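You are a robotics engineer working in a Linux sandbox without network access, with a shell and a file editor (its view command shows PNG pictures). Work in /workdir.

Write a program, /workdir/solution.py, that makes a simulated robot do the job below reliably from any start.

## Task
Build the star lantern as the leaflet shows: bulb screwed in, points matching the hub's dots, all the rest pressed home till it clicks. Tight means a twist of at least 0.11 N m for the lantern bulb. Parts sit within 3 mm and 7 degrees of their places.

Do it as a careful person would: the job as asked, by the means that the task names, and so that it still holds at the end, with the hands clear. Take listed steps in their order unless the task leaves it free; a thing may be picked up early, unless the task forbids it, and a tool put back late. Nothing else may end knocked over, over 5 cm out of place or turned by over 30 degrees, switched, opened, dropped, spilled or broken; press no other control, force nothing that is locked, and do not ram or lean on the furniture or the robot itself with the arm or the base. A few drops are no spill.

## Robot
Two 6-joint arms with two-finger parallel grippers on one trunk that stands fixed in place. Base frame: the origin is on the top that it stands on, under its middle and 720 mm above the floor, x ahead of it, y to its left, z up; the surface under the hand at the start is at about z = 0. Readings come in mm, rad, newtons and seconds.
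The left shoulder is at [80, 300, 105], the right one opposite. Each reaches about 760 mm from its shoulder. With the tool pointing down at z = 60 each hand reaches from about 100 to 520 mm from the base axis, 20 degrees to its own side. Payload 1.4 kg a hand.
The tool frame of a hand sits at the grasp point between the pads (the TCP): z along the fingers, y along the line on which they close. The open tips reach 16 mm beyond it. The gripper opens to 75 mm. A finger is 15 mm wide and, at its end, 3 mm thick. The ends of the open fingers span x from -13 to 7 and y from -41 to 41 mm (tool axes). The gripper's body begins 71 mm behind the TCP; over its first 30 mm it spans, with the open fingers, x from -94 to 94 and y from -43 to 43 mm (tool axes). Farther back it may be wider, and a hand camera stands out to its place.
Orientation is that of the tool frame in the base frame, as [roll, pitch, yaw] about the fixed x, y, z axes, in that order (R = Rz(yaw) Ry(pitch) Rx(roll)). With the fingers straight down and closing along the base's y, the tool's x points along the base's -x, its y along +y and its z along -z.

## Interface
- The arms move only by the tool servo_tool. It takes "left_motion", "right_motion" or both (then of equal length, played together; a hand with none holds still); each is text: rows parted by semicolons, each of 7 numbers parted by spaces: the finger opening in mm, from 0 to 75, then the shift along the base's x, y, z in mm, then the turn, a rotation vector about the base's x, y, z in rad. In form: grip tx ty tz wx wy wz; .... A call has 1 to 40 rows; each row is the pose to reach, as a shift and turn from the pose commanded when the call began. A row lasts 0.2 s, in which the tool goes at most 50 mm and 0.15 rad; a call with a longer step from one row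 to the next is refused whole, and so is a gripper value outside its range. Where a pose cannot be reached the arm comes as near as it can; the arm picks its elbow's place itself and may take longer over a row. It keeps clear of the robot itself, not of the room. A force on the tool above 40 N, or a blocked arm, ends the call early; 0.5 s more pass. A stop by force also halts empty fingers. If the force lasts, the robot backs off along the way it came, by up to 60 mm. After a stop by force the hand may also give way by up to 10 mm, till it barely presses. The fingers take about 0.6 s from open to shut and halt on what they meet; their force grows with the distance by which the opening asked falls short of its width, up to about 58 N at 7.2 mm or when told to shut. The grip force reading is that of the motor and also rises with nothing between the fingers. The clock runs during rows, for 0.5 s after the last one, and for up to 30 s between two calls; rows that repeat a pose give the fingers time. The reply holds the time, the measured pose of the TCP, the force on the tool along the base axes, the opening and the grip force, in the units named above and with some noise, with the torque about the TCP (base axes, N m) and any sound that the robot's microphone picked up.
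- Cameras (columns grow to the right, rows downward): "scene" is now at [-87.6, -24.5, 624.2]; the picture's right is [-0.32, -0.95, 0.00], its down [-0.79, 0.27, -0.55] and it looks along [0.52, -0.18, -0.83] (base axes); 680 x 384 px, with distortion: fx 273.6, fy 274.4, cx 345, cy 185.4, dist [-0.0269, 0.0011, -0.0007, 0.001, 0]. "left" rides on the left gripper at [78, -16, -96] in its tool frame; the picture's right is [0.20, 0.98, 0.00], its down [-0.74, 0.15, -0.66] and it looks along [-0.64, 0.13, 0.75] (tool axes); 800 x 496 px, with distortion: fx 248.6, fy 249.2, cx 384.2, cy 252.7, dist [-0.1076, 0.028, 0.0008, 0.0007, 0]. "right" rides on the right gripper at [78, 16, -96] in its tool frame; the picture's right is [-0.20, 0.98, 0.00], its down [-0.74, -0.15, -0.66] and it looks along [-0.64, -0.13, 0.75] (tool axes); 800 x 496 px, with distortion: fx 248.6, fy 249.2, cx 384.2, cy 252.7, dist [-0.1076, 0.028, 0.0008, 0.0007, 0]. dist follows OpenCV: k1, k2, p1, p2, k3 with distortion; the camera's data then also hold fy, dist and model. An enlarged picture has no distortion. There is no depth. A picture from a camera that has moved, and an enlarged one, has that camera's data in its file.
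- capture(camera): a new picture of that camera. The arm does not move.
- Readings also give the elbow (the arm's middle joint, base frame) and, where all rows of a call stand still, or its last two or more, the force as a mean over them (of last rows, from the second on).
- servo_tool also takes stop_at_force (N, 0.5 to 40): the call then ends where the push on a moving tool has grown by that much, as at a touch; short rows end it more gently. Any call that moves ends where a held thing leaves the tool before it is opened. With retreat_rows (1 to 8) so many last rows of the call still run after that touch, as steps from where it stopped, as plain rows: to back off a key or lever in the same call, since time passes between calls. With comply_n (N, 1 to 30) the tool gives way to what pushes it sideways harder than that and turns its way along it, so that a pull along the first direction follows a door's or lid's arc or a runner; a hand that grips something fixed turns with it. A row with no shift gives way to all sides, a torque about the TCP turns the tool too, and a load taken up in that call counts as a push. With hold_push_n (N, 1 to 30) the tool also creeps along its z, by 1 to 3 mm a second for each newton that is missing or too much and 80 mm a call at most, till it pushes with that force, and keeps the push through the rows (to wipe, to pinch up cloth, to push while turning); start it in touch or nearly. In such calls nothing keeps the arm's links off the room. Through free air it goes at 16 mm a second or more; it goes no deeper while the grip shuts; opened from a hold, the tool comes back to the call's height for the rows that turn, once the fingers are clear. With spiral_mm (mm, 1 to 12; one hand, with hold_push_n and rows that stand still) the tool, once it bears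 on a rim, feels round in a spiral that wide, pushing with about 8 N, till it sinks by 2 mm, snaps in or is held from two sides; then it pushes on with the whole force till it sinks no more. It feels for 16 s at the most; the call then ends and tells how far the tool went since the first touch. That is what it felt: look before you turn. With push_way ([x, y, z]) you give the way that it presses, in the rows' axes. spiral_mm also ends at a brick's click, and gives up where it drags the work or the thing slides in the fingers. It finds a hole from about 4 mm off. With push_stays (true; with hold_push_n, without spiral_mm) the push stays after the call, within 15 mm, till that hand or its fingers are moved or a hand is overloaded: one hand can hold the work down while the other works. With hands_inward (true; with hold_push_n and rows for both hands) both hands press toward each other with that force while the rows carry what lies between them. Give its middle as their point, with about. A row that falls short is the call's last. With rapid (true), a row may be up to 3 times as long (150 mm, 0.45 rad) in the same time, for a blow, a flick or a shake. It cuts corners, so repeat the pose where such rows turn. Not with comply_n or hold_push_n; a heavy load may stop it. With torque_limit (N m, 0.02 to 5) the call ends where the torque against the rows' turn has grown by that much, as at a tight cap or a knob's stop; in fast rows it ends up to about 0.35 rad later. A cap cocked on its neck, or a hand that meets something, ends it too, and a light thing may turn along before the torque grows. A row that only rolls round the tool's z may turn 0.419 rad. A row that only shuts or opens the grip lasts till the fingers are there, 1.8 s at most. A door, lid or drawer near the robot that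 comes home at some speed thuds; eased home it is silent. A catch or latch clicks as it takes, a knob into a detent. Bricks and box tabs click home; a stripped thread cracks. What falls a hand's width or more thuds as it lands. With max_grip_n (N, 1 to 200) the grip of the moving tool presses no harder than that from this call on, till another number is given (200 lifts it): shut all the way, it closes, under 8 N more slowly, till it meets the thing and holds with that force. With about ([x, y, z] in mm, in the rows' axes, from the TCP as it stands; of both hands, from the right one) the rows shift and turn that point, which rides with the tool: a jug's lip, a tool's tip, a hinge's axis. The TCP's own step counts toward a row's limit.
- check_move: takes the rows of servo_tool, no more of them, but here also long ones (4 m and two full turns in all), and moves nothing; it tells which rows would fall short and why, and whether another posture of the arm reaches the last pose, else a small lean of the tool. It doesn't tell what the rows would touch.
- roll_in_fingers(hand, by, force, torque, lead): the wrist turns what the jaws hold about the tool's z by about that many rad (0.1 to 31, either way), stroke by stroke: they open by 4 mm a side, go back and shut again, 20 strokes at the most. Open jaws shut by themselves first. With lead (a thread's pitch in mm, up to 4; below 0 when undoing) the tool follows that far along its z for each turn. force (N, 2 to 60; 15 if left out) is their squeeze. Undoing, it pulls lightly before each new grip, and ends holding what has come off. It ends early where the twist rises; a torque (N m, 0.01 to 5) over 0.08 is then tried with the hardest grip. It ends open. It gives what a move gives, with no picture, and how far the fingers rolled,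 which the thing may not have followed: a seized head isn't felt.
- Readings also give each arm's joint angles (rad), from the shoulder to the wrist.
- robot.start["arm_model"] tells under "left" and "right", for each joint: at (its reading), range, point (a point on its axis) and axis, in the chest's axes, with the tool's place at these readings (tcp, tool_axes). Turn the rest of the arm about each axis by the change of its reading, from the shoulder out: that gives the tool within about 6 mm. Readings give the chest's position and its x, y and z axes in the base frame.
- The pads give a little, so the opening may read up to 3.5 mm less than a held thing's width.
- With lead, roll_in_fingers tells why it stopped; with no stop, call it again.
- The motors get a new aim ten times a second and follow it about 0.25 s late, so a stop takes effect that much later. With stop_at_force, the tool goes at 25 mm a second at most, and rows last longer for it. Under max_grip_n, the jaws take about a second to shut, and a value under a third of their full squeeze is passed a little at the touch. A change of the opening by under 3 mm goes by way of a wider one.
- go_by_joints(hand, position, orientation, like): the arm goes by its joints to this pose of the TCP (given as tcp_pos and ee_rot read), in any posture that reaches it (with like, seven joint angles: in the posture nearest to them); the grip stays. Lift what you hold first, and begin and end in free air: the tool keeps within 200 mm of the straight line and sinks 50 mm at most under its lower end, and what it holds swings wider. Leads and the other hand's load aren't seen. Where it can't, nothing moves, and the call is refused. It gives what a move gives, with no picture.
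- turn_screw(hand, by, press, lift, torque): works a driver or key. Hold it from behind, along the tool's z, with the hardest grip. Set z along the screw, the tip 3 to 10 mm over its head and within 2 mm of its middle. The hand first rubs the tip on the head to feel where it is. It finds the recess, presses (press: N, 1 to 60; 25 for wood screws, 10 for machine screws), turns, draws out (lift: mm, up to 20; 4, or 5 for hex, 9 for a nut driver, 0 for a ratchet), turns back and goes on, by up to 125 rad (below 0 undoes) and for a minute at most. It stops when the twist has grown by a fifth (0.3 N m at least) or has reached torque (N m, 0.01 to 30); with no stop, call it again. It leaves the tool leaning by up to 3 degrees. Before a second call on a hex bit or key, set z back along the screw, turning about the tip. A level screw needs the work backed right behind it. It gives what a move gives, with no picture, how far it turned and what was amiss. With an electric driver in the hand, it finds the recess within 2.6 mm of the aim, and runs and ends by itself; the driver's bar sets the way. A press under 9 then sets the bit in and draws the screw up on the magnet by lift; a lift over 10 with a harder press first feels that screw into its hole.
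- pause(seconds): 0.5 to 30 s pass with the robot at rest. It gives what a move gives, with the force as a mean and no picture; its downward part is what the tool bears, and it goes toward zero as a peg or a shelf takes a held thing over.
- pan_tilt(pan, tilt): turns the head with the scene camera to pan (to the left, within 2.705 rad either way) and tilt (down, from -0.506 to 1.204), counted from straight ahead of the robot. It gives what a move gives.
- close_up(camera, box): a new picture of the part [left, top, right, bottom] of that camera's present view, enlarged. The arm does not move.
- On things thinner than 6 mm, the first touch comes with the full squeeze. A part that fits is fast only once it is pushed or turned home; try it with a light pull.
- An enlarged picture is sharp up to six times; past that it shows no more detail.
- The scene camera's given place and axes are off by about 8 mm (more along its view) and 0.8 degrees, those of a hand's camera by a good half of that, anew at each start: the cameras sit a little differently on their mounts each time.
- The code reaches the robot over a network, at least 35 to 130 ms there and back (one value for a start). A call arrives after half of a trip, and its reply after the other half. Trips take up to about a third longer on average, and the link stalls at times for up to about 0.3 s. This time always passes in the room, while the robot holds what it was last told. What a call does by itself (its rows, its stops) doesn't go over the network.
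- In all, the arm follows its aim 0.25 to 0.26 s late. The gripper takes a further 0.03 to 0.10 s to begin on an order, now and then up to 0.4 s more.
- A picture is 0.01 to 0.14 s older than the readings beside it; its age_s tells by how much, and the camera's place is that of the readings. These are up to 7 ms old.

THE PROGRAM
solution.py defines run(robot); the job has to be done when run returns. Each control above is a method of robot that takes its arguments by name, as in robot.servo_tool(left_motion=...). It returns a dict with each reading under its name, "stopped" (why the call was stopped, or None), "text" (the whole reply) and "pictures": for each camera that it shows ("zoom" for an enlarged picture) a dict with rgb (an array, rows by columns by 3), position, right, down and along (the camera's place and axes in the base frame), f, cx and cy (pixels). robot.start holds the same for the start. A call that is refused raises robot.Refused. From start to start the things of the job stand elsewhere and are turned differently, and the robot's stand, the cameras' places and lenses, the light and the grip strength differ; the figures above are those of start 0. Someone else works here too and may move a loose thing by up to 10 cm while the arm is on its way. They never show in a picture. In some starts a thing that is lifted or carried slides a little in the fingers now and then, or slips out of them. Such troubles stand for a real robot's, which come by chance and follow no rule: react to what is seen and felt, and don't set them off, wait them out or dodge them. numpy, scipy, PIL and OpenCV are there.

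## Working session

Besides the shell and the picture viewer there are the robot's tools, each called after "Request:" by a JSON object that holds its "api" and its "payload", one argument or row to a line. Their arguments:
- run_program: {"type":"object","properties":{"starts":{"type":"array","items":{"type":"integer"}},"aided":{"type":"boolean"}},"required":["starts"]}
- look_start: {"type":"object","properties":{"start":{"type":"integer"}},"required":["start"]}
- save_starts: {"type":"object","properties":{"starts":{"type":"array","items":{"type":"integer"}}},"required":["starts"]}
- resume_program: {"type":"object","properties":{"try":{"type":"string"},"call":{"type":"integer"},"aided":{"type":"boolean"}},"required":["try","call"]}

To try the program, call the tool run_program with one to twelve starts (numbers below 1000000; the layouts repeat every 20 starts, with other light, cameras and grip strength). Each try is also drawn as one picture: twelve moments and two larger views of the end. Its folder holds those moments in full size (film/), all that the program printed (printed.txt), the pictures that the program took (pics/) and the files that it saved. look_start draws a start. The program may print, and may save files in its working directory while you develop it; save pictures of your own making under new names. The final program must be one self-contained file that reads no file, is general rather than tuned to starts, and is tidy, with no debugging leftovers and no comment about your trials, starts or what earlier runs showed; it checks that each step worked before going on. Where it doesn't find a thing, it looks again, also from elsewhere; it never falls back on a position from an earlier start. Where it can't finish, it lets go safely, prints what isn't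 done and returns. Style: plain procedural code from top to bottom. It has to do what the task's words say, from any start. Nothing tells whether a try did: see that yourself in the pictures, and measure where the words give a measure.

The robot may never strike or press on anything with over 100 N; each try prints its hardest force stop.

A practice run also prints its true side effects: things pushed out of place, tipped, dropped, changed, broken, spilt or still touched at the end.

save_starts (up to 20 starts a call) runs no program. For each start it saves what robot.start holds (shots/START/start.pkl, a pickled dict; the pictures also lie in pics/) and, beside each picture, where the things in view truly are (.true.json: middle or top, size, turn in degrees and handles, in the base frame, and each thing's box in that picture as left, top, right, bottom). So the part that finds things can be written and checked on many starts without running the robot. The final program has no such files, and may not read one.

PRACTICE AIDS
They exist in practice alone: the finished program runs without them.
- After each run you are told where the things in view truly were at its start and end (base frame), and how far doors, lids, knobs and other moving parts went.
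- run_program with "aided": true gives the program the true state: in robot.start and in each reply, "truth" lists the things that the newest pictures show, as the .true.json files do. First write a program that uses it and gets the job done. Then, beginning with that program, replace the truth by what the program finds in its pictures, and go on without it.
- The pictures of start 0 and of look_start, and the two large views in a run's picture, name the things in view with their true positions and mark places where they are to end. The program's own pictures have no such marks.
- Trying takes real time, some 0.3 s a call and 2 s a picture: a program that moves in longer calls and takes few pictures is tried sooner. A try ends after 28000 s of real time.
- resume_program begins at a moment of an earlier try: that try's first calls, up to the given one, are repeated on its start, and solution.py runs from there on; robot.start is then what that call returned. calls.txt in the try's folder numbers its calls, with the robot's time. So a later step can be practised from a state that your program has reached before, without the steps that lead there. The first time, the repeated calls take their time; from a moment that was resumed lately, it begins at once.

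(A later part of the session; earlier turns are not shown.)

```bash
cd /workdir/runs; for s in 2 16 4; do echo "== $s"; grep -E "turned|twist|crack|TEXT|STEP|socket" 018_start$s/log.txt | sed -E 's/ +/ /g' | cut -c1-130 | tail -32; done
```

```text
== 2
[148 222s p48] twist False 1.3 [0.0, -0.1, 0.27] ([333.0, 150.0, 34.0], 17.0, 0)
[149 224s p48] twist False 0.9 [-0.08, -0.07, 0.23] ([333.0, 150.0, 34.0], 16.0, 0)
[150 225s p48] twist False 1.5 [-0.01, -0.09, 0.27] ([333.0, 150.0, 34.0], 15.0, 0)
[151 226s p48] twist False 1.0 [-0.03, -0.03, 0.27] ([333.0, 150.0, 34.0], 14.0, 0)
[152 228s p48] twist False 0.7 [-0.07, 0.04, 0.27] ([333.0, 150.0, 34.0], 13.0, 0)
[157 239s p48] turned 1316 17.0 [-0.05, 0.08, 0.19] ([333.0, 150.0, 34.0], 13.0, 0)
[165 252s p48] twist False 1.8 [-0.05, -0.04, 0.12] ([333.0, 150.0, 34.0], 13.0, 0)
[166 254s p48] twist False 0.5 [-0.01, -0.09, 0.23] ([333.0, 150.0, 34.0], 13.0, 0)
[167 255s p48] twist False 1.1 [-0.02, -0.04, 0.23] ([333.0, 150.0, 34.0], 12.0, 0)
[168 256s p48] twist False 1.1 [0.01, 0.07, 0.27] ([333.0, 150.0, 34.0], 11.0, 0)
[169 258s p48] twist False 1.0 [-0.01, 0.0, 0.25] ([333.0, 150.0, 34.0], 12.0, 0)
[170 259s p48] twist False 1.3 [-0.02, -0.05, 0.22] ([333.0, 150.0, 34.0], 11.0, 0)
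[171 261s p48] twist False 1.2 [-0.03, -0.07, 0.22] ([333.0, 150.0, 34.0], 12.0, 0)
[172 262s p48] twist False 1.2 [-0.08, -0.03, 0.24] ([333.0, 150.0, 34.0], 11.0, 0)
[173 264s p48] twist False 1.0 [-0.02, -0.02, 0.28] ([333.0, 150.0, 34.0], 11.0, 0)
[174 265s p48] twist True 1.0 [0.01, 0.02, 0.29] ([333.0, 150.0, 34.0], 11.0, 0)
[177 268s p48] STEP bulb True 209s
[181 273s p48] crack 2 1.1 [-0.04, -0.05, 0.23] 54.2 ([333.0, 150.0, 34.0], 12.0, 0)
[182 275s p48] crack 4 1.8 [-0.01, -0.03, 0.39] 53.6 ([333.0, 150.0, 34.0], 11.0, 0)
[183 276s p48] crack 6 2.5 [0.07, 0.05, 0.53] 54.3 ([333.0, 150.0, 34.0], 11.0, 0)
[184 278s p48] crack 8 4.5 [0.08, -0.01, 0.52] 53.7 ([333.0, 150.0, 34.0], 11.0, 0)
[185 279s p48] crack 10 7.0 [0.06, 0.05, 0.47] 54.4 ([333.0, 150.0, 34.0], 11.0, 0)
[186 280s p48] crack 12 8.9 [0.04, 0.07, 0.45] 53.6 ([333.0, 150.0, 34.0], 11.0, 0)
[187 282s p48] crack 14 10.8 [0.05, 0.05, 0.45] 53.7 ([333.0, 150.0, 34.0], 11.0, 0)
[188 283s p48] crack 16 12.4 [0.07, 0.05, 0.52] 54.1 ([333.0, 150.0, 34.0], 11.0, 0)
[189 284s p48] crack 18 14.4 [-0.03, 0.05, 0.53] 54.1 ([333.0, 150.0, 34.0], 11.0, 0)
[190 286s p48] crack 20 16.1 [-0.01, 0.11, 0.54] 53.6 ([333.0, 150.0, 34.0], 11.0, 0)
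[191 287s p48] crack 22 17.9 [0.05, 0.1, 0.56] 54.3 ([333.0, 150.0, 34.0], 11.0, 1)
[192 289s p48] crack 24 19.9 [0.15, 0.12, 0.54] 54.3 ([333.0, 150.0, 34.0], 11.0, 1)
[193 290s p48] crack 26 22.3 [0.14, 0.09, 0.47] 53.4 ([333.0, 150.0, 34.0], 11.0, 1)
[194 291s p48] crack 28 25.1 [0.1, 0.09, 0.41] 54.1 ([333.0, 150.0, 34.0], 11.0, 0)
[195 293s p48] crack 30 26.9 [0.08, 0.0, 0.42] 54.4 ([333.0, 150.0, 34.0], 11.0, 0)
== 16
[113 156s p46] turned 759 17.3 [-0.07, 0.0, 0.08] ([383.0, -99.0, 36.0], -53.0, 1)
[121 175s p46] turned 949 16.9 [0.03, -0.01, 0.12] ([383.0, -99.0, 36.0], 118.0, 1)
[129 194s p46] turned 1138 17.0 [0.03, -0.09, 0.2] ([383.0, -99.0, 35.0], -5.0, 1)
[137 207s p46] twist False 1.9 [0.07, -0.11, 0.19] ([383.0, -100.0, 34.0], -5.0, 0)
[138 208s p46] twist False 1.3 [0.13, -0.13, 0.22] ([383.0, -100.0, 34.0], -6.0, 0)
[139 210s p46] twist False 1.5 [0.12, -0.1, 0.28] ([383.0, -100.0, 34.0], -8.0, 0)
[140 211s p46] twist False 1.2 [0.11, -0.08, 0.26] ([383.0, -100.0, 34.0], -9.0, 0)
[141 212s p46] twist False 1.4 [0.05, -0.1, 0.27] ([383.0, -100.0, 34.0], -10.0, 0)
[142 214s p46] twist False 1.1 [0.1, -0.14, 0.27] ([383.0, -100.0, 34.0], -11.0, 0)
[143 215s p46] twist False 1.1 [0.03, -0.12, 0.27] ([383.0, -99.0, 34.0], -12.0, 0)
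[144 216s p46] twist False 0.9 [0.02, -0.07, 0.27] ([383.0, -99.0, 34.0], -13.0, 0)
[145 218s p46] twist False 1.0 [0.05, -0.06, 0.26] ([383.0, -99.0, 34.0], -14.0, 0)
[146 219s p46] twist False 1.2 [0.09, -0.15, 0.28] ([383.0, -99.0, 34.0], -15.0, 0)
[151 229s p46] turned 1314 17.2 [-0.12, 0.12, 0.1] ([383.0, -100.0, 34.0], -15.0, 0)
[158 242s p46] twist False 1.5 [0.02, -0.11, 0.19] ([383.0, -99.0, 34.0], -15.0, 0)
[159 243s p46] twist True 0.9 [0.18, -0.08, 0.32] ([383.0, -99.0, 35.0], -15.0, 1)
[162 246s p46] STEP bulb True 191s
[166 252s p46] crack 2 1.1 [0.08, -0.12, 0.19] 60.4 ([383.0, -99.0, 34.0], -15.0, 0)
[167 253s p46] crack 4 1.9 [0.05, -0.19, 0.43] 59.9 ([383.0, -99.0, 34.0], -16.0, 0)
[168 254s p46] crack 6 2.7 [0.11, -0.13, 0.56] 59.6 ([383.0, -99.0, 34.0], -16.0, 0)
[169 256s p46] crack 8 4.7 [0.03, -0.06, 0.55] 60.0 ([383.0, -99.0, 34.0], -16.0, 0)
[170 257s p46] crack 10 6.5 [-0.13, 0.02, 0.53] 59.8 ([383.0, -99.0, 34.0], -16.0, 0)
[171 259s p46] crack 12 8.5 [-0.06, -0.1, 0.56] 59.5 ([383.0, -100.0, 34.0], -16.0, 0)
[172 260s p46] crack 14 10.1 [-0.17, 0.0, 0.56] 59.7 ([383.0, -100.0, 34.0], -16.0, 0)
[173 261s p46] crack 16 12.1 [-0.01, -0.1, 0.62] 60.2 ([383.0, -100.0, 34.0], -16.0, 0)
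[174 263s p46] crack 18 14.0 [-0.09, -0.07, 0.62] 59.5 ([383.0, -100.0, 34.0], -16.0, 0)
[175 264s p46] crack 20 15.8 [-0.07, -0.01, 0.7] 59.8 ([383.0, -100.0, 34.0], -16.0, 0)
[176 265s p46] crack 22 17.7 [-0.04, -0.13, 0.68] 60.0 ([383.0, -100.0, 34.0], -16.0, 0)
[177 267s p46] crack 24 19.8 [-0.06, -0.06, 0.61] 60.1 ([383.0, -100.0, 34.0], -16.0, 0)
[178 268s p46] crack 26 21.7 [-0.05, 0.11, 0.62] 59.8 ([383.0, -100.0, 34.0], -16.0, 0)
[179 270s p46] crack 28 24.0 [-0.11, 0.05, 0.57] 59.9 ([383.0, -100.0, 34.0], -16.0, 0)
[180 271s p46] crack 30 26.6 [-0.02, -0.01, 0.55] 60.7 ([383.0, -100.0, 34.0], -16.0, 0)
== 4
[80 87s p46] socket [ 0.3 -0.3] [ 0.3 -0.2]
[92 109s p49] turned 189 17.6 [-0.02, -0.01, 0.12] ([333.0, -50.0, 40.0], 68.0, 1)
[101 129s p49] turned 379 17.2 [-0.01, -0.07, 0.08] ([333.0, -49.0, 38.0], -120.0, 1)
[110 148s p49] turned 568 17.2 [-0.08, 0.04, 0.11] ([333.0, -50.0, 38.0], 51.0, 1)
[118 167s p49] turned 758 17.2 [0.0, 0.1, 0.11] ([333.0, -50.0, 36.0], -138.0, 1)
[126 186s p49] turned 947 17.2 [-0.07, 0.0, 0.07] ([333.0, -50.0, 35.0], 33.0, 0)
[134 205s p49] turned 1137 17.2 [0.03, -0.05, 0.22] ([333.0, -50.0, 34.0], -92.0, 0)
[141 218s p49] twist False 1.1 [0.12, 0.02, 0.22] ([333.0, -50.0, 34.0], -92.0, 0)
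[142 219s p49] twist False 0.8 [0.02, -0.08, 0.24] ([333.0, -50.0, 34.0], -93.0, 0)
[143 220s p49] twist False 0.9 [0.15, -0.01, 0.28] ([333.0, -50.0, 34.0], -94.0, 0)
[144 222s p49] twist False 1.3 [0.12, -0.04, 0.26] ([333.0, -50.0, 34.0], -95.0, 0)
[145 223s p49] twist False 0.4 [0.08, -0.02, 0.28] ([333.0, -50.0, 34.0], -96.0, 0)
[146 224s p49] twist False 1.2 [0.08, -0.11, 0.28] ([333.0, -50.0, 34.0], -96.0, 0)
[147 226s p49] twist True 0.7 [0.17, -0.07, 0.29] ([333.0, -50.0, 34.0], -97.0, 0)
[150 229s p49] STEP bulb True 168s
[155 235s p49] crack 2 0.8 [0.04, -0.16, 0.22] 57.5 ([333.0, -50.0, 34.0], -97.0, 0)
[156 237s p49] crack 4 2.6 [0.02, -0.14, 0.25] 57.3 ([333.0, -50.0, 34.0], -99.0, 0)
[157 238s p49] crack 6 4.7 [0.05, -0.18, 0.3] 57.6 ([333.0, -50.0, 34.0], -101.0, 0)
[158 239s p49] crack 8 6.3 [0.04, -0.16, 0.3] 57.1 ([333.0, -50.0, 34.0], -103.0, 0)
[159 241s p49] crack 10 7.9 [0.01, -0.13, 0.37] 57.2 ([333.0, -50.0, 34.0], -104.0, 0)
[160 242s p49] crack 12 8.6 [0.17, -0.2, 0.59] 57.2 ([333.0, -50.0, 34.0], -105.0, 0)
[161 244s p49] crack 14 10.2 [0.05, -0.14, 0.6] 57.0 ([333.0, -50.0, 34.0], -105.0, 0)
[162 245s p49] crack 16 12.3 [-0.03, -0.02, 0.6] 57.1 ([333.0, -50.0, 34.0], -105.0, 0)
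[163 246s p49] crack 18 14.5 [-0.11, 0.09, 0.51] 57.3 ([333.0, -50.0, 34.0], -104.0, 0)
[164 248s p49] crack 20 16.2 [0.03, -0.11, 0.58] 56.7 ([333.0, -50.0, 34.0], -105.0, 0)
[165 249s p49] crack 22 18.2 [-0.03, -0.07, 0.6] 57.4 ([333.0, -50.0, 34.0], -105.0, 0)
[166 250s p49] crack 24 20.0 [0.06, -0.12, 0.63] 57.0 ([333.0, -50.0, 34.0], -105.0, 0)
[167 252s p49] crack 26 21.8 [0.03, -0.09, 0.62] 56.9 ([333.0, -50.0, 34.0], -105.0, 0)
[168 253s p49] crack 28 23.3 [-0.02, -0.02, 0.67] 56.7 ([333.0, -50.0, 34.0], -105.0, 0)
[169 255s p49] crack 30 25.7 [-0.04, -0.05, 0.66] 57.5 ([333.0, -50.0, 34.0], -105.0, 0)
```

```bash
cd /workdir/dev; ls; wc -l *.py; cat g2_mount.py
```

```text
T_hanging loop.pkl
T_lantern bulb.pkl
T_lantern dome.pkl
T_locking ring.pkl
T_red star point.pkl
T_short battery.pkl
T_tassel.pkl
T_yellow star point.pkl
a_geo.py
ana_fric.py
b_kit.py
build.py
c_vis.py
d_arm.py
dbg.py
e1.py
e2.py
e3.py
e4.py
e5.py
e6.py
e7.py
e_find.py
edit.py
f_plan.py
fit_arm.py
fit_fing.py
fit_hub.py
fit_parts.py
g2_mount.py
g_skills.py
h_main.py
hooks.py
hubfit.pkl
lv.py
m.py
mont.py
old1
old2
ov.py
rep.sh
seg.sh
sf.py
shapes.py
t1.py
t_find.py
t_maps.py
t_move.py
t_ortho.py
t_plan.py
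t_seat.py
t_tas.py
truth.py
x1.py
x2.py
x3.py
x4.py
xl.py
xlib.py
   144 a_geo.py
    34 ana_fric.py
   144 b_kit.py
    14 build.py
   186 c_vis.py
   300 d_arm.py
    59 dbg.py
    21 e1.py
    44 e2.py
    28 e3.py
    22 e4.py
    17 e5.py
    49 e6.py
    13 e7.py
   213 e_find.py
     4 edit.py
   295 f_plan.py
    20 fit_arm.py
    23 fit_fing.py
     9 fit_hub.py
    19 fit_parts.py
   296 g2_mount.py
   345 g_skills.py
    96 h_main.py
    88 hooks.py
    14 lv.py
    11 m.py
    10 mont.py
    16 ov.py
    25 sf.py
    56 shapes.py
    14 t1.py
    22 t_find.py
    10 t_maps.py
    16 t_move.py
    27 t_ortho.py
    35 t_plan.py
    15 t_seat.py
    18 t_tas.py
     7 truth.py
     6 x1.py
    28 x2.py
    42 x3.py
   111 x4.py
    40 xl.py
    60 xlib.py
  3066 total
from g_skills import *
# ---------------------------------------------------------------- mounting a part
# While a hand works at the star, job["star"] is the star's pose as that hand's camera last saw it.

# For each kind: how far above its seat it first meets the star, the radius of its joint (below 0 where the part has the
# hole), the tilt with which it is felt in, and the bearings along which it may slide.
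ANY_WAY = (0, 135, 270, 45, 180, 315, 90, 225)
JOINT = {"bulb": (7.8, 5, 10, ANY_WAY), "battery": (9.7, 6, 12, ANY_WAY), "ring": (7.3, -32, 4, ANY_WAY),
         "dome": (17, -36, 4, ANY_WAY), "tassel": (5.5, -3.6, 12, (45, -45)), "loop": (5.5, -3.6, 12, (45, -135, -45, 135)),
         **{kind: (7.5, -3, 11, (0,)) for kind in ("red point", "yellow point", "green point")}}
CHARMS = ("tassel", "loop")


def joint_of(kind):
    """The point of a part that has to meet its seat."""
    return np.array([-9.4, 0, 5.3] if "point" in kind else [0, 0, 0], float)


def carrier(job, seat):
    """The point on whose tip a seat lies."""
    return min((part for part in job["parts"] if part["state"] == "mounted" and "point" in part["kind"]),
               key=lambda part: norm(apply(part["seat"], [64, 0, 16]) - seat[:3, 3]))


def true_seat(job, part):
    """The part's seat in the base frame. Those on the points' tips move with the points' play."""
    if part["kind"] in CHARMS:
        point = carrier(job, part["seat"])
        return job["star"] @ point["pose"] @ inv(point["seat"]) @ part["seat"]
    return job["star"] @ part["seat"]


def off_seat(job, part):
    """How far a part is from its seat: the shift of its joint, and the turn in degrees."""
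    kind, pose, base = part["kind"], pose_of(job, part), true_seat(job, part)
    turn = turn_between(base[:3, 2], pose[:3, 2]) if kind in ROUND else turn_of(pose @ inv(base))
    return apply(pose, joint_of(kind)) - apply(base, joint_of(kind)), np.degrees(turn)


def sight_star(job, view, about, covers):
    """Finds the star near where it was seen before, and tells whether it did."""
    mesh, star = star_mesh(job), job["star"]
    pose, quality, _ = refit(view, mesh, star, (3, 3, 2), 0.6, covers, (24, 12, 6, 4), about=about, prior=job["anchor"])
    for a in np.arange(6) * math.pi / 3 if quality < 0.4 else ():
        guess = shift(7 * math.cos(a), 7 * math.sin(a)) @ star
        other, better, _ = refit(view, mesh, guess, (4, 4, 2), (0.6, 0.6, 2), covers, (24, 12, 6, 4), about=about, prior=job["anchor"])
        pose, quality = (other, better) if better > quality + 0.05 else (pose, quality)
    dbg_note("star", "%.2f" % quality, (apply(pose, about) - apply(job["anchor"], about)).round(1), np.degrees(turn_of(pose @ inv(job["anchor"]))).round(1))
    job["star"] = pose if quality > 0.25 else star
    return quality > 0.25


def sight_seat(job, part, span=28):
    """Sees the held part and the star in one picture, and tells whether both are there."""
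    if not still_held(job, part):
        return False
    kind, hand = part["kind"], part["hand"]
    about = apply(part["seat"], joint_of(kind))
    shown = [apply(pose_of(job, part), MESH[kind]["points"]), apply(job["star"], about) + [[x, y, 0] for x in (-span, span) for y in (-span, span)]]
    if kind in CHARMS:
        point = carrier(job, part["seat"])
        shown.append(apply(job["star"] @ point["pose"], MESH[point["kind"]]["points"]))
    view = look(job, hand, np.vstack(shown), 5)
    sight_held(job, view, part, [(star_mesh(job), job["star"])])
    covers = robot_cover(job, view) + [(MESH[kind], pose_of(job, part))]
    if not sight_star(job, view, about, covers):
        return False
    if kind in CHARMS:
        pose, quality, _ = refit(view, MESH[point["kind"]], job["star"] @ point["pose"], (0.4, 0.4, 0.2), (0.2, 0.2, 2), covers,
                                 (24, 12, 6, 4), about=joint_of(point["kind"]), prior=job["star"] @ point["seat"])
        dbg_note("carrier", "%.2f" % quality, np.degrees(turn_of(inv(point["seat"]) @ inv(job["star"]) @ pose)).round(1))
        point["pose"] = inv(job["star"]) @ pose if quality > 0.3 else point["pose"]
    return True


def tilted(part, base, way, along, height, tilt):
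    """The part's pose over its entry, shifted along a way and tilted about the edge that is to catch."""
    entry, radius = JOINT[part["kind"]][:2]
    pivot = apply(base, joint_of(part["kind"])) + radius * way
    turn = np.cross(UP, way) * math.radians(tilt) * np.sign(radius)
    return shift(*(way * along + UP * (entry + height))) @ turned(base, turn, pivot)


def ways_in(job, part):
    """The ways along which the part can be felt in, each with its tilt; the best first."""
    hand, kind, base = part["hand"], part["kind"], true_seat(job, part)
    _, radius, full, bearings = JOINT[kind]
    heights = height_map(job, hand)
    points = gripper_points(hand, round(part["width"]), round(part["width"]), 1)
    if radius > 0:
        points = np.vstack([points, apply(part["pose"], MESH[kind]["points"][MESH[kind]["points"][:, 2] > 15] * [1.3, 1.3, 1])])
    for share in (1, 0.6, 0.3, 0):
        ways = []
        for bearing in bearings:
            way = (base @ spin("z", bearing))[:3, 0]
            poses = [tilted(part, base, way, 0, height, share * full) @ inv(part["pose"]) for height in (-2, 9)]
            room = min(joint_room(true_joints(hand, T, job["cal"])) for T in poses)
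            if room > 0.03 and (share == 0 or clearance(heights, apply(hub_pose(job["cal"]) @ inv(job["star"]) @ poses[0], points)) > 0):
                ways.append((room < 0.15, way, share * full))
        if ways:
            return [(way, tilt) for _, way, tilt in sorted(ways, key=lambda way: way[0])]
    return []


def work_at(job, part, steps):
    """Takes the held part through steps of its own pose, the force on its joint and the rows for it. Then looks."""
    bear_on(job, part["hand"], [(pose @ inv(part["pose"]), force, rows) for pose, force, rows in steps],
            apply(part["pose"], joint_of(part["kind"])))
    return sight_seat(job, part)


def feel_in(job, part, way, tilt, aside):
    """Lowers the tilted part beside its entry, slides it along till the edges meet, rights it and lets it sink. A point
    slides up to the hub's wall and is swept along it. aside shifts all this across the way."""
    kind, hand = part["kind"], part["hand"]
    radius = JOINT[kind][1]
    dip = abs(radius) * math.sin(math.radians(tilt))
    start = 3.0 if "point" in kind else -1.8 if abs(radius) < 5 else -2.5
    across = np.cross(UP, way)

    def pose(along, height, share=1.0, side=0.0):
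        return shift(*across * (aside + side)) @ tilted(part, true_seat(job, part), way, along, height, share * tilt)

    move_to(job, hand, pose(start, 9) @ inv(part["pose"]), tries=0)
    if not sight_seat(job, part):
        return False
    move_to(job, hand, pose(start, 3) @ inv(part["pose"]), tolerance=1.0, mm=5.0)
    if not work_at(job, part, [(pose(start, -dip - 1), -0.5 * UP, 3), (pose(start, -dip - 1.5), -UP, 2)]):
        return False
    dbg_state_of(job, part, "touch", way, tilt)
    if "point" in kind:
        steps = [(pose(-2, -1), -1.5 * way - 0.5 * UP, 6)]
        steps += [(pose(-1, -2.5, 1, 2 * s), s * across - 0.6 * way - 1.2 * UP, 4) for s in (0.7, -0.9, 1.2, -1.0, 0.3)]
        return work_at(job, part, steps + [(pose(0, -3, 0.5), -1.5 * UP, 3), (pose(0, -4, 0), -2 * UP, 3), (pose(0, -5, 0), -2 * UP, 2)])
    return work_at(job, part, [(pose(0, -2 * dip - 0.5), 1.5 * way - UP, 6), (pose(0, -2 * dip - 0.5, 0.5), 1.5 * way - UP, 4),
                               (pose(0, -3, 0), way - UP, 4), (pose(0, -4, 0), -2 * UP, 4)])


def wiggle(job, part):
    """Rubs the part round and round on its entry, so that one that has only just caught goes in."""
    base = true_seat(job, part)
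    sides = [np.array([math.cos(a), math.sin(a), 0]) * min(1.0, 0.5 + a / 12) for a in np.arange(16) * math.pi / 4]
    low = JOINT[part["kind"]][0] - 4
    return work_at(job, part, [(shift(*side + low * UP) @ base, 1.4 * side - 2 * UP, 1) for side in sides] +
                   [(shift(z=low) @ base, -2.5 * UP, 3)])


def has_sunk(job, part):
    off, _ = off_seat(job, part)
    return off[2] < JOINT[part["kind"]][0] - 2.5 and norm(off[:2]) < 3.5


def stays_put(job, part):
    """Whether the part is over its seat and stays there when it is pushed to either side."""
    pose, places = pose_of(job, part), []
    if norm(off_seat(job, part)[0][:2]) > 3.5:
        return False
    for side in (1, -1):
        push = side * unit(tool(job, part["hand"])[:3, 1] * [1, 1, 0])
        if not work_at(job, part, [(shift(*3 * push) @ pose, 1.5 * push - 0.8 * UP, 4)]):
            return False
        places.append(off_seat(job, part)[0][:2])
    dbg_note("socket", places[0].round(1), places[1].round(1))
    return norm(places[0] - places[1]) < 2 and norm(places[0] + places[1]) < 7 and work_at(job, part, [(pose, -UP, 3)])


def press(job, part, forces, clicks):
    """Presses the part down, harder and harder, till it clicks."""
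    T, point = true_seat(job, part) @ inv(part["pose"]), apply(part["pose"], joint_of(part["kind"]))
    for force in forces:
        if job["clicks"] == clicks:
            bear_on(job, part["hand"], [(T, -force * UP, 3), (T, -force * UP, 1)], point)
            dbg_state_of(job, part, "press %d clicks %d" % (force, job["clicks"] - clicks))
    if job["clicks"] > clicks:
        bear_on(job, part["hand"], [(T, -5 * UP, 3)], point)
    return job["clicks"] > clicks


def grip_higher(job, part):
    """Shifts the fingers up on a part that stands on its seat, so that their tips don't bear on what is under it."""
    hand = part["hand"]
    bear_on(job, hand, [(tool(job, hand), 0 * UP, 3)], UP)
    pose = pose_of(job, part)
    lowest = apply(inv(part["pose"]), [[-5, 0, 16], [7, 0, 16]])[:, 2].min()
    set_grip(job, hand, part["width"] + 5)
    move_to(job, hand, shift(z=np.clip(5.5 - lowest, 1.5, 4)) @ tool(job, hand), tolerance=1.0, mm=5.0)
    set_grip(job, hand, 0, max_grip_n=SQUEEZE)
    part["pose"] = inv(tool(job, hand)) @ pose
    dbg_note("higher", round(lowest, 1), gap(job, hand))
    return still_held(job, part)


def press_home(job, part, clicks):
    if "point" in part["kind"]:
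        press(job, part, (4,), clicks)
        return True
    if part["kind"] in CHARMS:
        return press(job, part, (3, 8), clicks) or (grip_higher(job, part) and press(job, part, (4, 9, 15), clicks))
    return press(job, part, (3, 7, 12, 18, 26), clicks)


def sits_right(job, hand, part):
    """Looks at a part that has been let go on its seat."""
    kind, base = part["kind"], true_seat(job, part)
    view = look(job, hand, apply(base, MIDDLE[kind]), RADIUS[kind] + 35)
    covers = robot_cover(job, view) if view else []
    if not view or not sight_star(job, view, apply(part["seat"], joint_of(kind)), covers + [(MESH[kind], base)]):
        return False
    base = true_seat(job, part)
    fits = [refit(view, EDGES[kind], guess, (1.5, 1.5, 1.5), 3, covers + [(star_mesh(job), job["star"])], (20, 10, 5), about=joint_of(kind))
            for guess in (base, shift(z=JOINT[kind][0]) @ base)]
    part["pose"], quality, _ = max(fits, key=lambda fit: fit[1])
    off, turn = off_seat(job, part)
    dbg_note("RESULT", kind, "%.2f %.2f" % (fits[0][1], fits[1][1]), off.round(1), turn.round(1))
    return quality > 0.25 and norm(off) < 4 and norm(turn) < 5


def screw_in(job, hand):
    """Turns the bulb, which stands in its socket, clockwise stroke by stroke. The strokes' grip is so light that it slips
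    once the bulb is home; then a firm grip tightens it."""
    def pose(yaw):
        return job["star"] @ shift(z=30) @ spin("z", yaw) @ DOWN @ shift(-1, 0, -11)

    def yaw_now():
        return middle + wrap(yaw_of(inv(job["star"]) @ tool(job, hand) @ inv(DOWN)) - middle)

    def twist():
        return job["reading"][hand + "_moment"][2]

    way = job["star"][:2, 3] - shoulder(hand)[:2]
    middle = math.degrees(math.atan2(way[1], way[0])) - yaw_of(job["star"])
    yaws = [yaw for yaw in middle + np.arange(-95, 96, 5) if joint_room(true_joints(hand, pose(yaw), job["cal"])) > 0.08]
    if len(yaws) < 10 or not travel(job, hand, true_joints(hand, raised(job, hand, pose(yaws[-1]), 40), job["cal"]), 34):
        return False
    view = look(job, hand, job["star"][:3, 3], 70)
    sight_star(job, view, np.zeros(3), robot_cover(job, view))
    turned_by, tight, stiff = 0.0, False, False
    while turned_by < 1900 and move_to(job, hand, pose(yaws[-1])):
        if stiff or turned_by > 1050:
            set_grip(job, hand, 0, max_grip_n=SQUEEZE)
            for _ in range(10):
                first = yaw_now()
                bear_on(job, hand, [(pose(first - 2.5), -0.5 * UP, 2), (pose(first - 2.5), -0.5 * UP, 2)], UP)
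                tight = twist() > 0.28 and first - yaw_now() < 1.5
                dbg_note("twist", tight, round(first - yaw_now(), 1), job["reading"][hand + "_moment"], tbulb())
                if tight or first < yaws[-1] - 7 and twist() < 0.15:
                    break
            bear_on(job, hand, [(tool(job, hand), 0 * UP, 2)], UP)
            if tight:
                break
            set_grip(job, hand, 26)
        set_grip(job, hand, 0, max_grip_n=12)
        if abs(gap(job, hand) - 17.5) > 2.5:
            break
        first = yaw_now()
        stroke = np.linspace(first, yaws[0], 1 + math.ceil((first - yaws[0]) / 6.2))[1:]
        bear_on(job, hand, [(pose(yaw), -0.5 * UP, 1) for yaw in stroke], UP)
        turned_by, stiff = turned_by + max(30.0, first - yaw_now()), twist() > 0.15
        dbg_note("turned", round(turned_by), gap(job, hand), job["reading"][hand + "_moment"], tbulb())
        bear_on(job, hand, [(tool(job, hand), 0 * UP, 2)], UP)
        set_grip(job, hand, 34)
        glide(job, hand, [true_joints(hand, pose(yaw), job["cal"]) for yaw in yaws if yaw > yaw_now()] or [joints(job, hand)])
    set_grip(job, hand, 34)
    rise(job, hand, 45)
    return tight


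def mount(job, part, put, seat):
    """Brings the held part to its seat and makes it fast there. If that fails it may still be in the hand."""
    hand, kind, clicks = part["hand"], part["kind"], job["clicks"]
    part["seat"], job["star"], job["anchor"] = seat, hub_pose(job["cal"]), hub_pose(job["cal"])
    ready = carry(job, part, job["star"] @ seat @ inv(part["pose"]), JOINT[kind][0] + 30) and sight_seat(job, part, 60)
    ways = ways_in(job, part) if ready else []
    job["anchor"] = job["star"]
    dbg_checkpoint(job, "hover " + kind)
    for (way, tilt), aside in zip(ways * 7, (0, 0, 1.5, -1.5, 0, 3, -3) if len(ways) < 3 else (0, 0, 0, 0, 2, -2)):
        seen = feel_in(job, part, way, tilt, aside)
        dbg_state_of(job, part, "felt in")
        if seen and job["clicks"] == clicks and not has_sunk(job, part) and norm(off_seat(job, part)[0][:2]) < 4:
            seen = wiggle(job, part)
            dbg_state_of(job, part, "wiggled")
        if not seen and job["clicks"] == clicks:
            break
        if kind == "bulb":
            done = stays_put(job, part)
        else:
            done = (job["clicks"] > clicks or has_sunk(job, part) or stays_put(job, part)) and press_home(job, part, clicks)
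        if held_part(job, hand) is not part:
            break
        if done:
            let_go(job, part, put["opening"])
            return sits_right(job, hand, part) or "point" not in kind
        rise(job, hand, 12)
    job["failures"].append((hand, put["goal"]))
    rise(job, hand, 30)
    return False
```

```bash
cd /workdir/dev; cat a_geo.py b_kit.py
```

```text
import functools
import math

import cv2
import numpy as np
from scipy.spatial.transform import Rotation

cv2.setNumThreads(1)


# ---------------------------------------------------------------- frames (4 x 4, mm and rad)

UP = np.array([0.0, 0.0, 1.0])


def frame(place=(0, 0, 0), turn=(0, 0, 0)):
    T = np.eye(4)
    T[:3, :3] = Rotation.from_rotvec(np.array(turn, float)).as_matrix()
    T[:3, 3] = place
    return T


def shift(x=0.0, y=0.0, z=0.0):
    T = np.eye(4)
    T[:3, 3] = x, y, z
    return T


def spin(axis, degrees):
    i, j = {"x": (1, 2), "y": (2, 0), "z": (0, 1)}[axis]
    c, s = math.cos(math.radians(degrees)), math.sin(math.radians(degrees))
    T = np.eye(4)
    T[i, i], T[i, j], T[j, i], T[j, j] = c, -s, s, c
    return T


def inv(T):
    U = np.eye(4)
    U[:3, :3] = T[:3, :3].T
    U[:3, 3] = -T[:3, :3].T @ T[:3, 3]
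    return U


def apply(T, points):
    return np.asarray(points, float) @ T[:3, :3].T + T[:3, 3]


def turn_of(T):
    return Rotation.from_matrix(T[:3, :3]).as_rotvec()


def norm(v):
    return float(np.linalg.norm(v))


def unit(v):
    return v / (np.linalg.norm(v, axis=-1, keepdims=True) + 1e-12)


def angle(a, b):
    return math.degrees(math.acos(np.clip(unit(np.asarray(a, float)) @ unit(np.asarray(b, float)), -1, 1)))


def yaw_of(T):
    return math.degrees(math.atan2(T[1, 0], T[0, 0]))


def wrap(degrees, period=360.0):
    return (degrees + period / 2) % period - period / 2


def turn_between(a, b):
    """The smallest turn, as a rotation vector, that takes direction a to direction b."""
    return unit(np.cross(a, b)) * math.radians(angle(a, b))


def turned(T, turn, about):
    return frame(about, turn) @ shift(*-np.asarray(about, float)) @ T


# ---------------------------------------------------------------- meshes

ANY, WHITE, GOLD, RED, GREEN, PINK, BLUE, DARK, METAL, WOOD = range(10)


def loft(rings, colours, sharp=None):
    """Quads between rings of equal length. The rings run anticlockwise about the way in which the outer skin goes."""
    rings = np.array(rings, float)
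    m, n = rings.shape[:2]
    index = np.arange(m * n).reshape(m, n)
    ahead = np.roll(index, -1, 1)
    quads = np.stack([index[:-1], ahead[:-1], ahead[1:], index[1:]], -1).reshape(-1, 4)
    face = np.arange((m - 1) * n).reshape(m - 1, n)
    across = np.stack([index[1:-1], ahead[1:-1], face[1:], face[:-1]], -1).reshape(-1, 4)
    along = np.stack([index[1:], index[:-1], face, np.roll(face, 1, 1)], -1).reshape(-1, 4)
    creases = np.isin(np.repeat(np.arange(1, m - 1), n), range(m) if sharp is None else sharp)
    return dict(points=rings.reshape(-1, 3), quads=quads, colour=np.repeat(np.broadcast_to(colours, m - 1), n),
                edges=np.vstack([across, along]), crease=np.r_[creases, np.full(len(along), n <= 6)])


def lathe(profile, colours, sharp=None, n=24, at=np.eye(4)):
    a = np.arange(n) * 2 * np.pi / n
    return loft([apply(at, np.c_[r * np.cos(a), r * np.sin(a), np.full(n, z)]) for r, z in profile], colours, sharp)


def level(outline, z):
    return np.c_[outline, np.full(len(outline), z)]


def prism(outline, low, high, colour, sharp=None):
    middle = np.broadcast_to(np.mean(outline, 0), np.shape(outline))
    return loft([level(middle, low), level(outline, low), level(outline, high), level(middle, high)], colour, sharp)


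def oblong(x0, x1, half):
    return np.array([[x0, -half], [x1, -half], [x1, half], [x0, half]], float)


def disc(x, y, z, r, colour, around):
    return lathe([(r + 0.3, z + 0.02), (r, z + 0.03), (0, z + 0.04)], [around, colour], n=12, at=shift(x, y))


def wire(a, b, r, colour):
    a, b = np.array(a, float), np.array(b, float)
    at = frame(a, turn_between([0, 0, 1], b - a))
    return lathe([(r, z) for z in np.linspace(0, norm(b - a), 2 + int(abs(b[2] - a[2]) / 3))], colour, [], 8, at)


def moved(mesh, T):
    return dict(mesh, points=apply(T, mesh["points"]))


def join(*pieces):
    points, quads, edges, p, q = [], [], [], 0, 0
    for piece in pieces:
        points.append(piece["points"])
        quads.append(piece["quads"] + p)
        edges.append(piece["edges"] + [p, p, q, q])
        p, q = p + len(piece["points"]), q + len(piece["quads"])
    return dict(points=np.vstack(points), quads=np.vstack(quads), edges=np.vstack(edges),
                colour=np.concatenate([piece["colour"] for piece in pieces]),
                crease=np.concatenate([piece["crease"] for piece in pieces]))


from a_geo import *
# ---------------------------------------------------------------- the kit
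# The hub's frame lies under its middle on the board, x toward the red side. A point's frame lies under the middle of
# its broad end, x toward its tip. A tassel's and the loop's lie under the square hole, x away from the star.

BOARD_TOP = 9.0
FAR_WALL, SIDE_WALL = 372.0, 640.0
LEAFLET, SHIRT = (174.0, -524.0, -98.0), (178.0, -30.0, 175.0)  # behind the board: near edge, right end, left end
SIDE_COLOURS = (RED, GOLD, GREEN, GREEN, GOLD)


def hub_mesh():
    corners = np.radians(36 + 72 * np.arange(5))
    pieces = [prism(61.8 * np.c_[np.cos(corners), np.sin(corners)], 0.7, 5, WHITE),
              lathe([(32, 5), (32, 19.6), (29, 19.6), (29, 5)], WHITE, n=32),
              lathe([(7, 5), (7, 18.3), (5.7, 18.3), (5.7, 5)], METAL, n=16)]
    for s in (-1, 1):
        pieces.append(lathe([(8.7, 5), (8.7, 14.9), (6.3, 14.9), (6.3, 5)], WHITE, n=20, at=shift(y=18.5 * s)))
        for k, colour in enumerate(SIDE_COLOURS):
            pieces.append(moved(disc(45, 22.5 * s, 5.3, 3.55, colour, WHITE), spin("z", 72 * k)))
            pieces.append(lathe([(3, 5), (3, 11.9), (2, 12.8), (0, 12.8)], WHITE, [2], 10, spin("z", 72 * k) @ shift(41.5, 8 * s)))
    return join(*pieces)


def point_mesh(colour):
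    rim = np.array([[0, -27], [13.5, -27], [73.7, -4.9], [73.7, 4.9], [13.5, 27], [0, 27]], float)
    trim = level(rim + 0.36 * np.array([[-1, -1], [0, -1], [1, -1], [1, 1], [0, 1], [-1, 1]]), 15.75)
    apex, ridge = [14, 0, 25.2], [54, 0, 16]
    roof = loft(np.linspace(level(np.array([rim[0], rim[1], ridge[:2], rim[4], rim[5]]), 15.6), np.tile([14, 0, 24.7], (5, 1)), 5), colour)
    roof["crease"][:] = False
    pieces = [prism(rim, 0.1, 15.6, colour, [1]), prism(oblong(-17.5, 0, 16.15), 5.3, 10.85, colour), roof]
    pieces += [disc(-9.4, y, 10.85, 3.3, DARK, colour) for y in (-8, 8)]
    pieces += [wire(trim[k], trim[k - 1], 1, GOLD) for k in range(6)]
    pieces += [wire(trim[k], apex, 1, GOLD) for k in (0, 1, 4, 5)] + [wire(apex, ridge, 1, GOLD)]
    if colour != GOLD:
        pieces.append(loft([level(oblong(64 - half, 64 + half, half), z) for half, z in ((2.5, 15.6), (2.5, 20.6), (1.6, 21.6), (0, 21.6))],
                           GOLD, [2]))
    return join(*pieces)


def eye_mesh():
    outer, inner = oblong(-6.85, 6.85, 6.85), oblong(-2.8, 2.8, 2.8)
    between = (outer + inner) / 2
    return loft([level(between, 0.4), level(outer, 0.4), level(outer, 9.5), level(inner, 9.5), level(inner, 0.4),
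                 level(between, 0.4)], GOLD)


TASSEL_AXIS = shift(z=-4.3) @ spin("y", 90)


def tassel_mesh():
    body = [(0, 14), (4, 14), (6.9, 16), (6.9, 23.3), (6.2, 23.3), (6.2, 26.8), (6, 26.8), (9.8, 37.9), (12.4, 65), (0, 65)]
    return join(eye_mesh(), prism(oblong(6.85, 17.8, 1.85), 1.2, 4.2, GOLD, []),
                lathe(body, [PINK] * 3 + [GOLD] * 3 + [PINK] * 3, [3, 6, 8], 16, TASSEL_AXIS))


def loop_mesh():
    hoop = [(10, 0.8), (12.1, 0.8), (12.1, 3.7), (8.4, 3.7), (8.4, 0.8), (10, 0.8)]
    return join(eye_mesh(), lathe(hoop, GOLD, at=shift(17.5)))


def finger_mesh(gap):
    """Both fingers in the tool's frame, up to where they meet the gripper's body."""
    pieces = []
    for s in (1, -1):
        rings = []
        for z, back, front, thick, inset in ((-58, -75, 8.5, 27, 3), (-40, -51, 8.4, 16.9, 1.6), (-12, -26.5, 7.6, 6.3, 0),
                                             (15, -6.2, 7, 2.2, 0), (16, -4.2, 5, 1.9, 0)):
            y = gap / 2 + inset
            section = np.array([[back, y], [front, y], [front, gap / 2 + thick], [back, y + 1.5]]) * [1, s]
            rings.append(level(section[::s], z))
        pieces.append(loft(rings + [np.tile(rings[-1].mean(0), (4, 1))], DARK))
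        pieces[-1]["crease"][:] = False
    return join(*pieces)


def board_mesh():
    """The board with the pins round the hub, its cups and its posts, in the hub's frame."""
    pieces = [prism(oblong(-158, 162, 380), -BOARD_TOP, 0, DARK)]
    for k in range(5):
        pieces += [lathe([(3.1, 0), (3.1, 4.8), (0, 4.8)], WOOD, n=8, at=spin("z", 72 * k) @ shift(53.5, y)) for y in (-32, 32)]
    pieces += [lathe([(10, 0), (10, high), (0, high)], WOOD, n=12, at=shift(110, y)) for y, high in ((-190, 12), (-255, 8), (-320, 8))]
    pieces += [moved(prism(oblong(-6, 6, 6), 0, 19, WOOD), shift(-70, y)) for y in (-200, -265)]
    pieces.append(moved(prism(oblong(-17, 17, 6), 0, 15, WOOD), shift(-107, -330)))
    return join(*pieces)


def leaflet_mesh():
    near, right, left = LEAFLET
    ys = np.linspace(left, right, 9)
    section = np.c_[np.repeat([0, 2], len(ys)), np.r_[ys, ys[::-1]]]
    return loft([level(section + [near + 0.36 * z, 0], z) for z in np.linspace(25, 266, 7)], WHITE)


HUB, BOARD, LEAFLET_SHEET = hub_mesh(), board_mesh(), leaflet_mesh()
MESH = {
    "hub": HUB,
    "bulb": lathe([(0, 0), (2.9, 0), (5, 1.7), (5, 10), (6, 10), (9, 12), (9, 26), (7.5, 31), (4, 34), (0, 34)],
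                  [METAL] * 3 + [WHITE] * 6, [3, 8]),
    "battery": lathe([(0, 0.4), (6, 0.4), (6, 19.3), (6, 28), (2.2, 28), (2.2, 29.4), (0, 29.4)], [BLUE] * 2 + [METAL] * 4, [2, 3]),
    "red point": point_mesh(RED),
    "yellow point": point_mesh(GOLD),
    "green point": point_mesh(GREEN),
    "ring": lathe([(40, 0.6), (49.2, 0.6), (49.2, 2.4), (35.6, 2.4), (35.6, 19.4), (32.2, 19.4), (32.2, 0.6), (40, 0.6)],
                  GOLD, [2, 4, 5], 32),
    "dome": join(lathe([(0, 0), (39, 0), (39, 27.2), (36.9, 33.6), (27, 40), (16, 44), (0, 45)], WHITE, [], 32),
                 lathe([(8.7, 43), (8.7, 55.4), (4.7, 59.5), (0, 59.5)], RED, [], 16)),
    "tassel": tassel_mesh(),
    "loop": loop_mesh(),
}
# For fitting edges; those of the bulb's glass are often in deep shade.
EDGES = dict(MESH, bulb=dict(MESH["bulb"], colour=np.full(len(MESH["bulb"]["colour"]), METAL)))
MIDDLE = {kind: (mesh["points"].min(0) + mesh["points"].max(0)) / 2 for kind, mesh in MESH.items()}
RADIUS = {kind: np.linalg.norm(mesh["points"] - MIDDLE[kind], axis=1).max() for kind, mesh in MESH.items()}
ROUND = ("bulb", "battery", "ring", "dome")


def point_seat(side):
    return spin("z", 72 * side) @ shift(50.8)


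# The leaflet's steps in their order, each with its seat in the hub's frame.
STEPS = [("bulb", shift(z=10.5)), ("battery", shift(0, -18.5, 5)), ("battery", shift(0, 18.5, 5)),
         ("red point", point_seat(0)), ("yellow point", point_seat(1)), ("yellow point", point_seat(4)),
         ("green point", point_seat(2)), ("green point", point_seat(3)), ("ring", shift(z=13)), ("dome", shift(z=16.3)),
         ("tassel", point_seat(2) @ shift(64, 0, 16)), ("tassel", point_seat(3) @ shift(64, 0, 16)),
         ("loop", point_seat(0) @ shift(64, 0, 16))]


def resting(kind, attitude):
    """The pose of a part that lies so turned on the level z = 0, with its middle over the origin."""
    x, y, _ = apply(attitude, MIDDLE[kind])
    return shift(-x, -y, -apply(attitude, MESH[kind]["points"])[:, 2].min()) @ attitude


def ways_to_lie(kind):
    """The poses in which a part may be found: for each attitude a list of them, every 20 degrees round."""
    attitudes = [np.eye(4)]
    if kind == "tassel":
        attitudes = [spin("y", -5) @ spin("x", roll) for roll in (0, 70, -70, 180)] + [spin("y", 90)]
    elif kind in ("bulb", "battery"):
        attitudes.append(spin("y", 90))
    return [[resting(kind, spin("z", yaw) @ attitude) for yaw in (range(0, 360, 20) if kind not in ROUND or attitude[2, 2] < 0.5 else [0])]
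            for attitude in attitudes]
```

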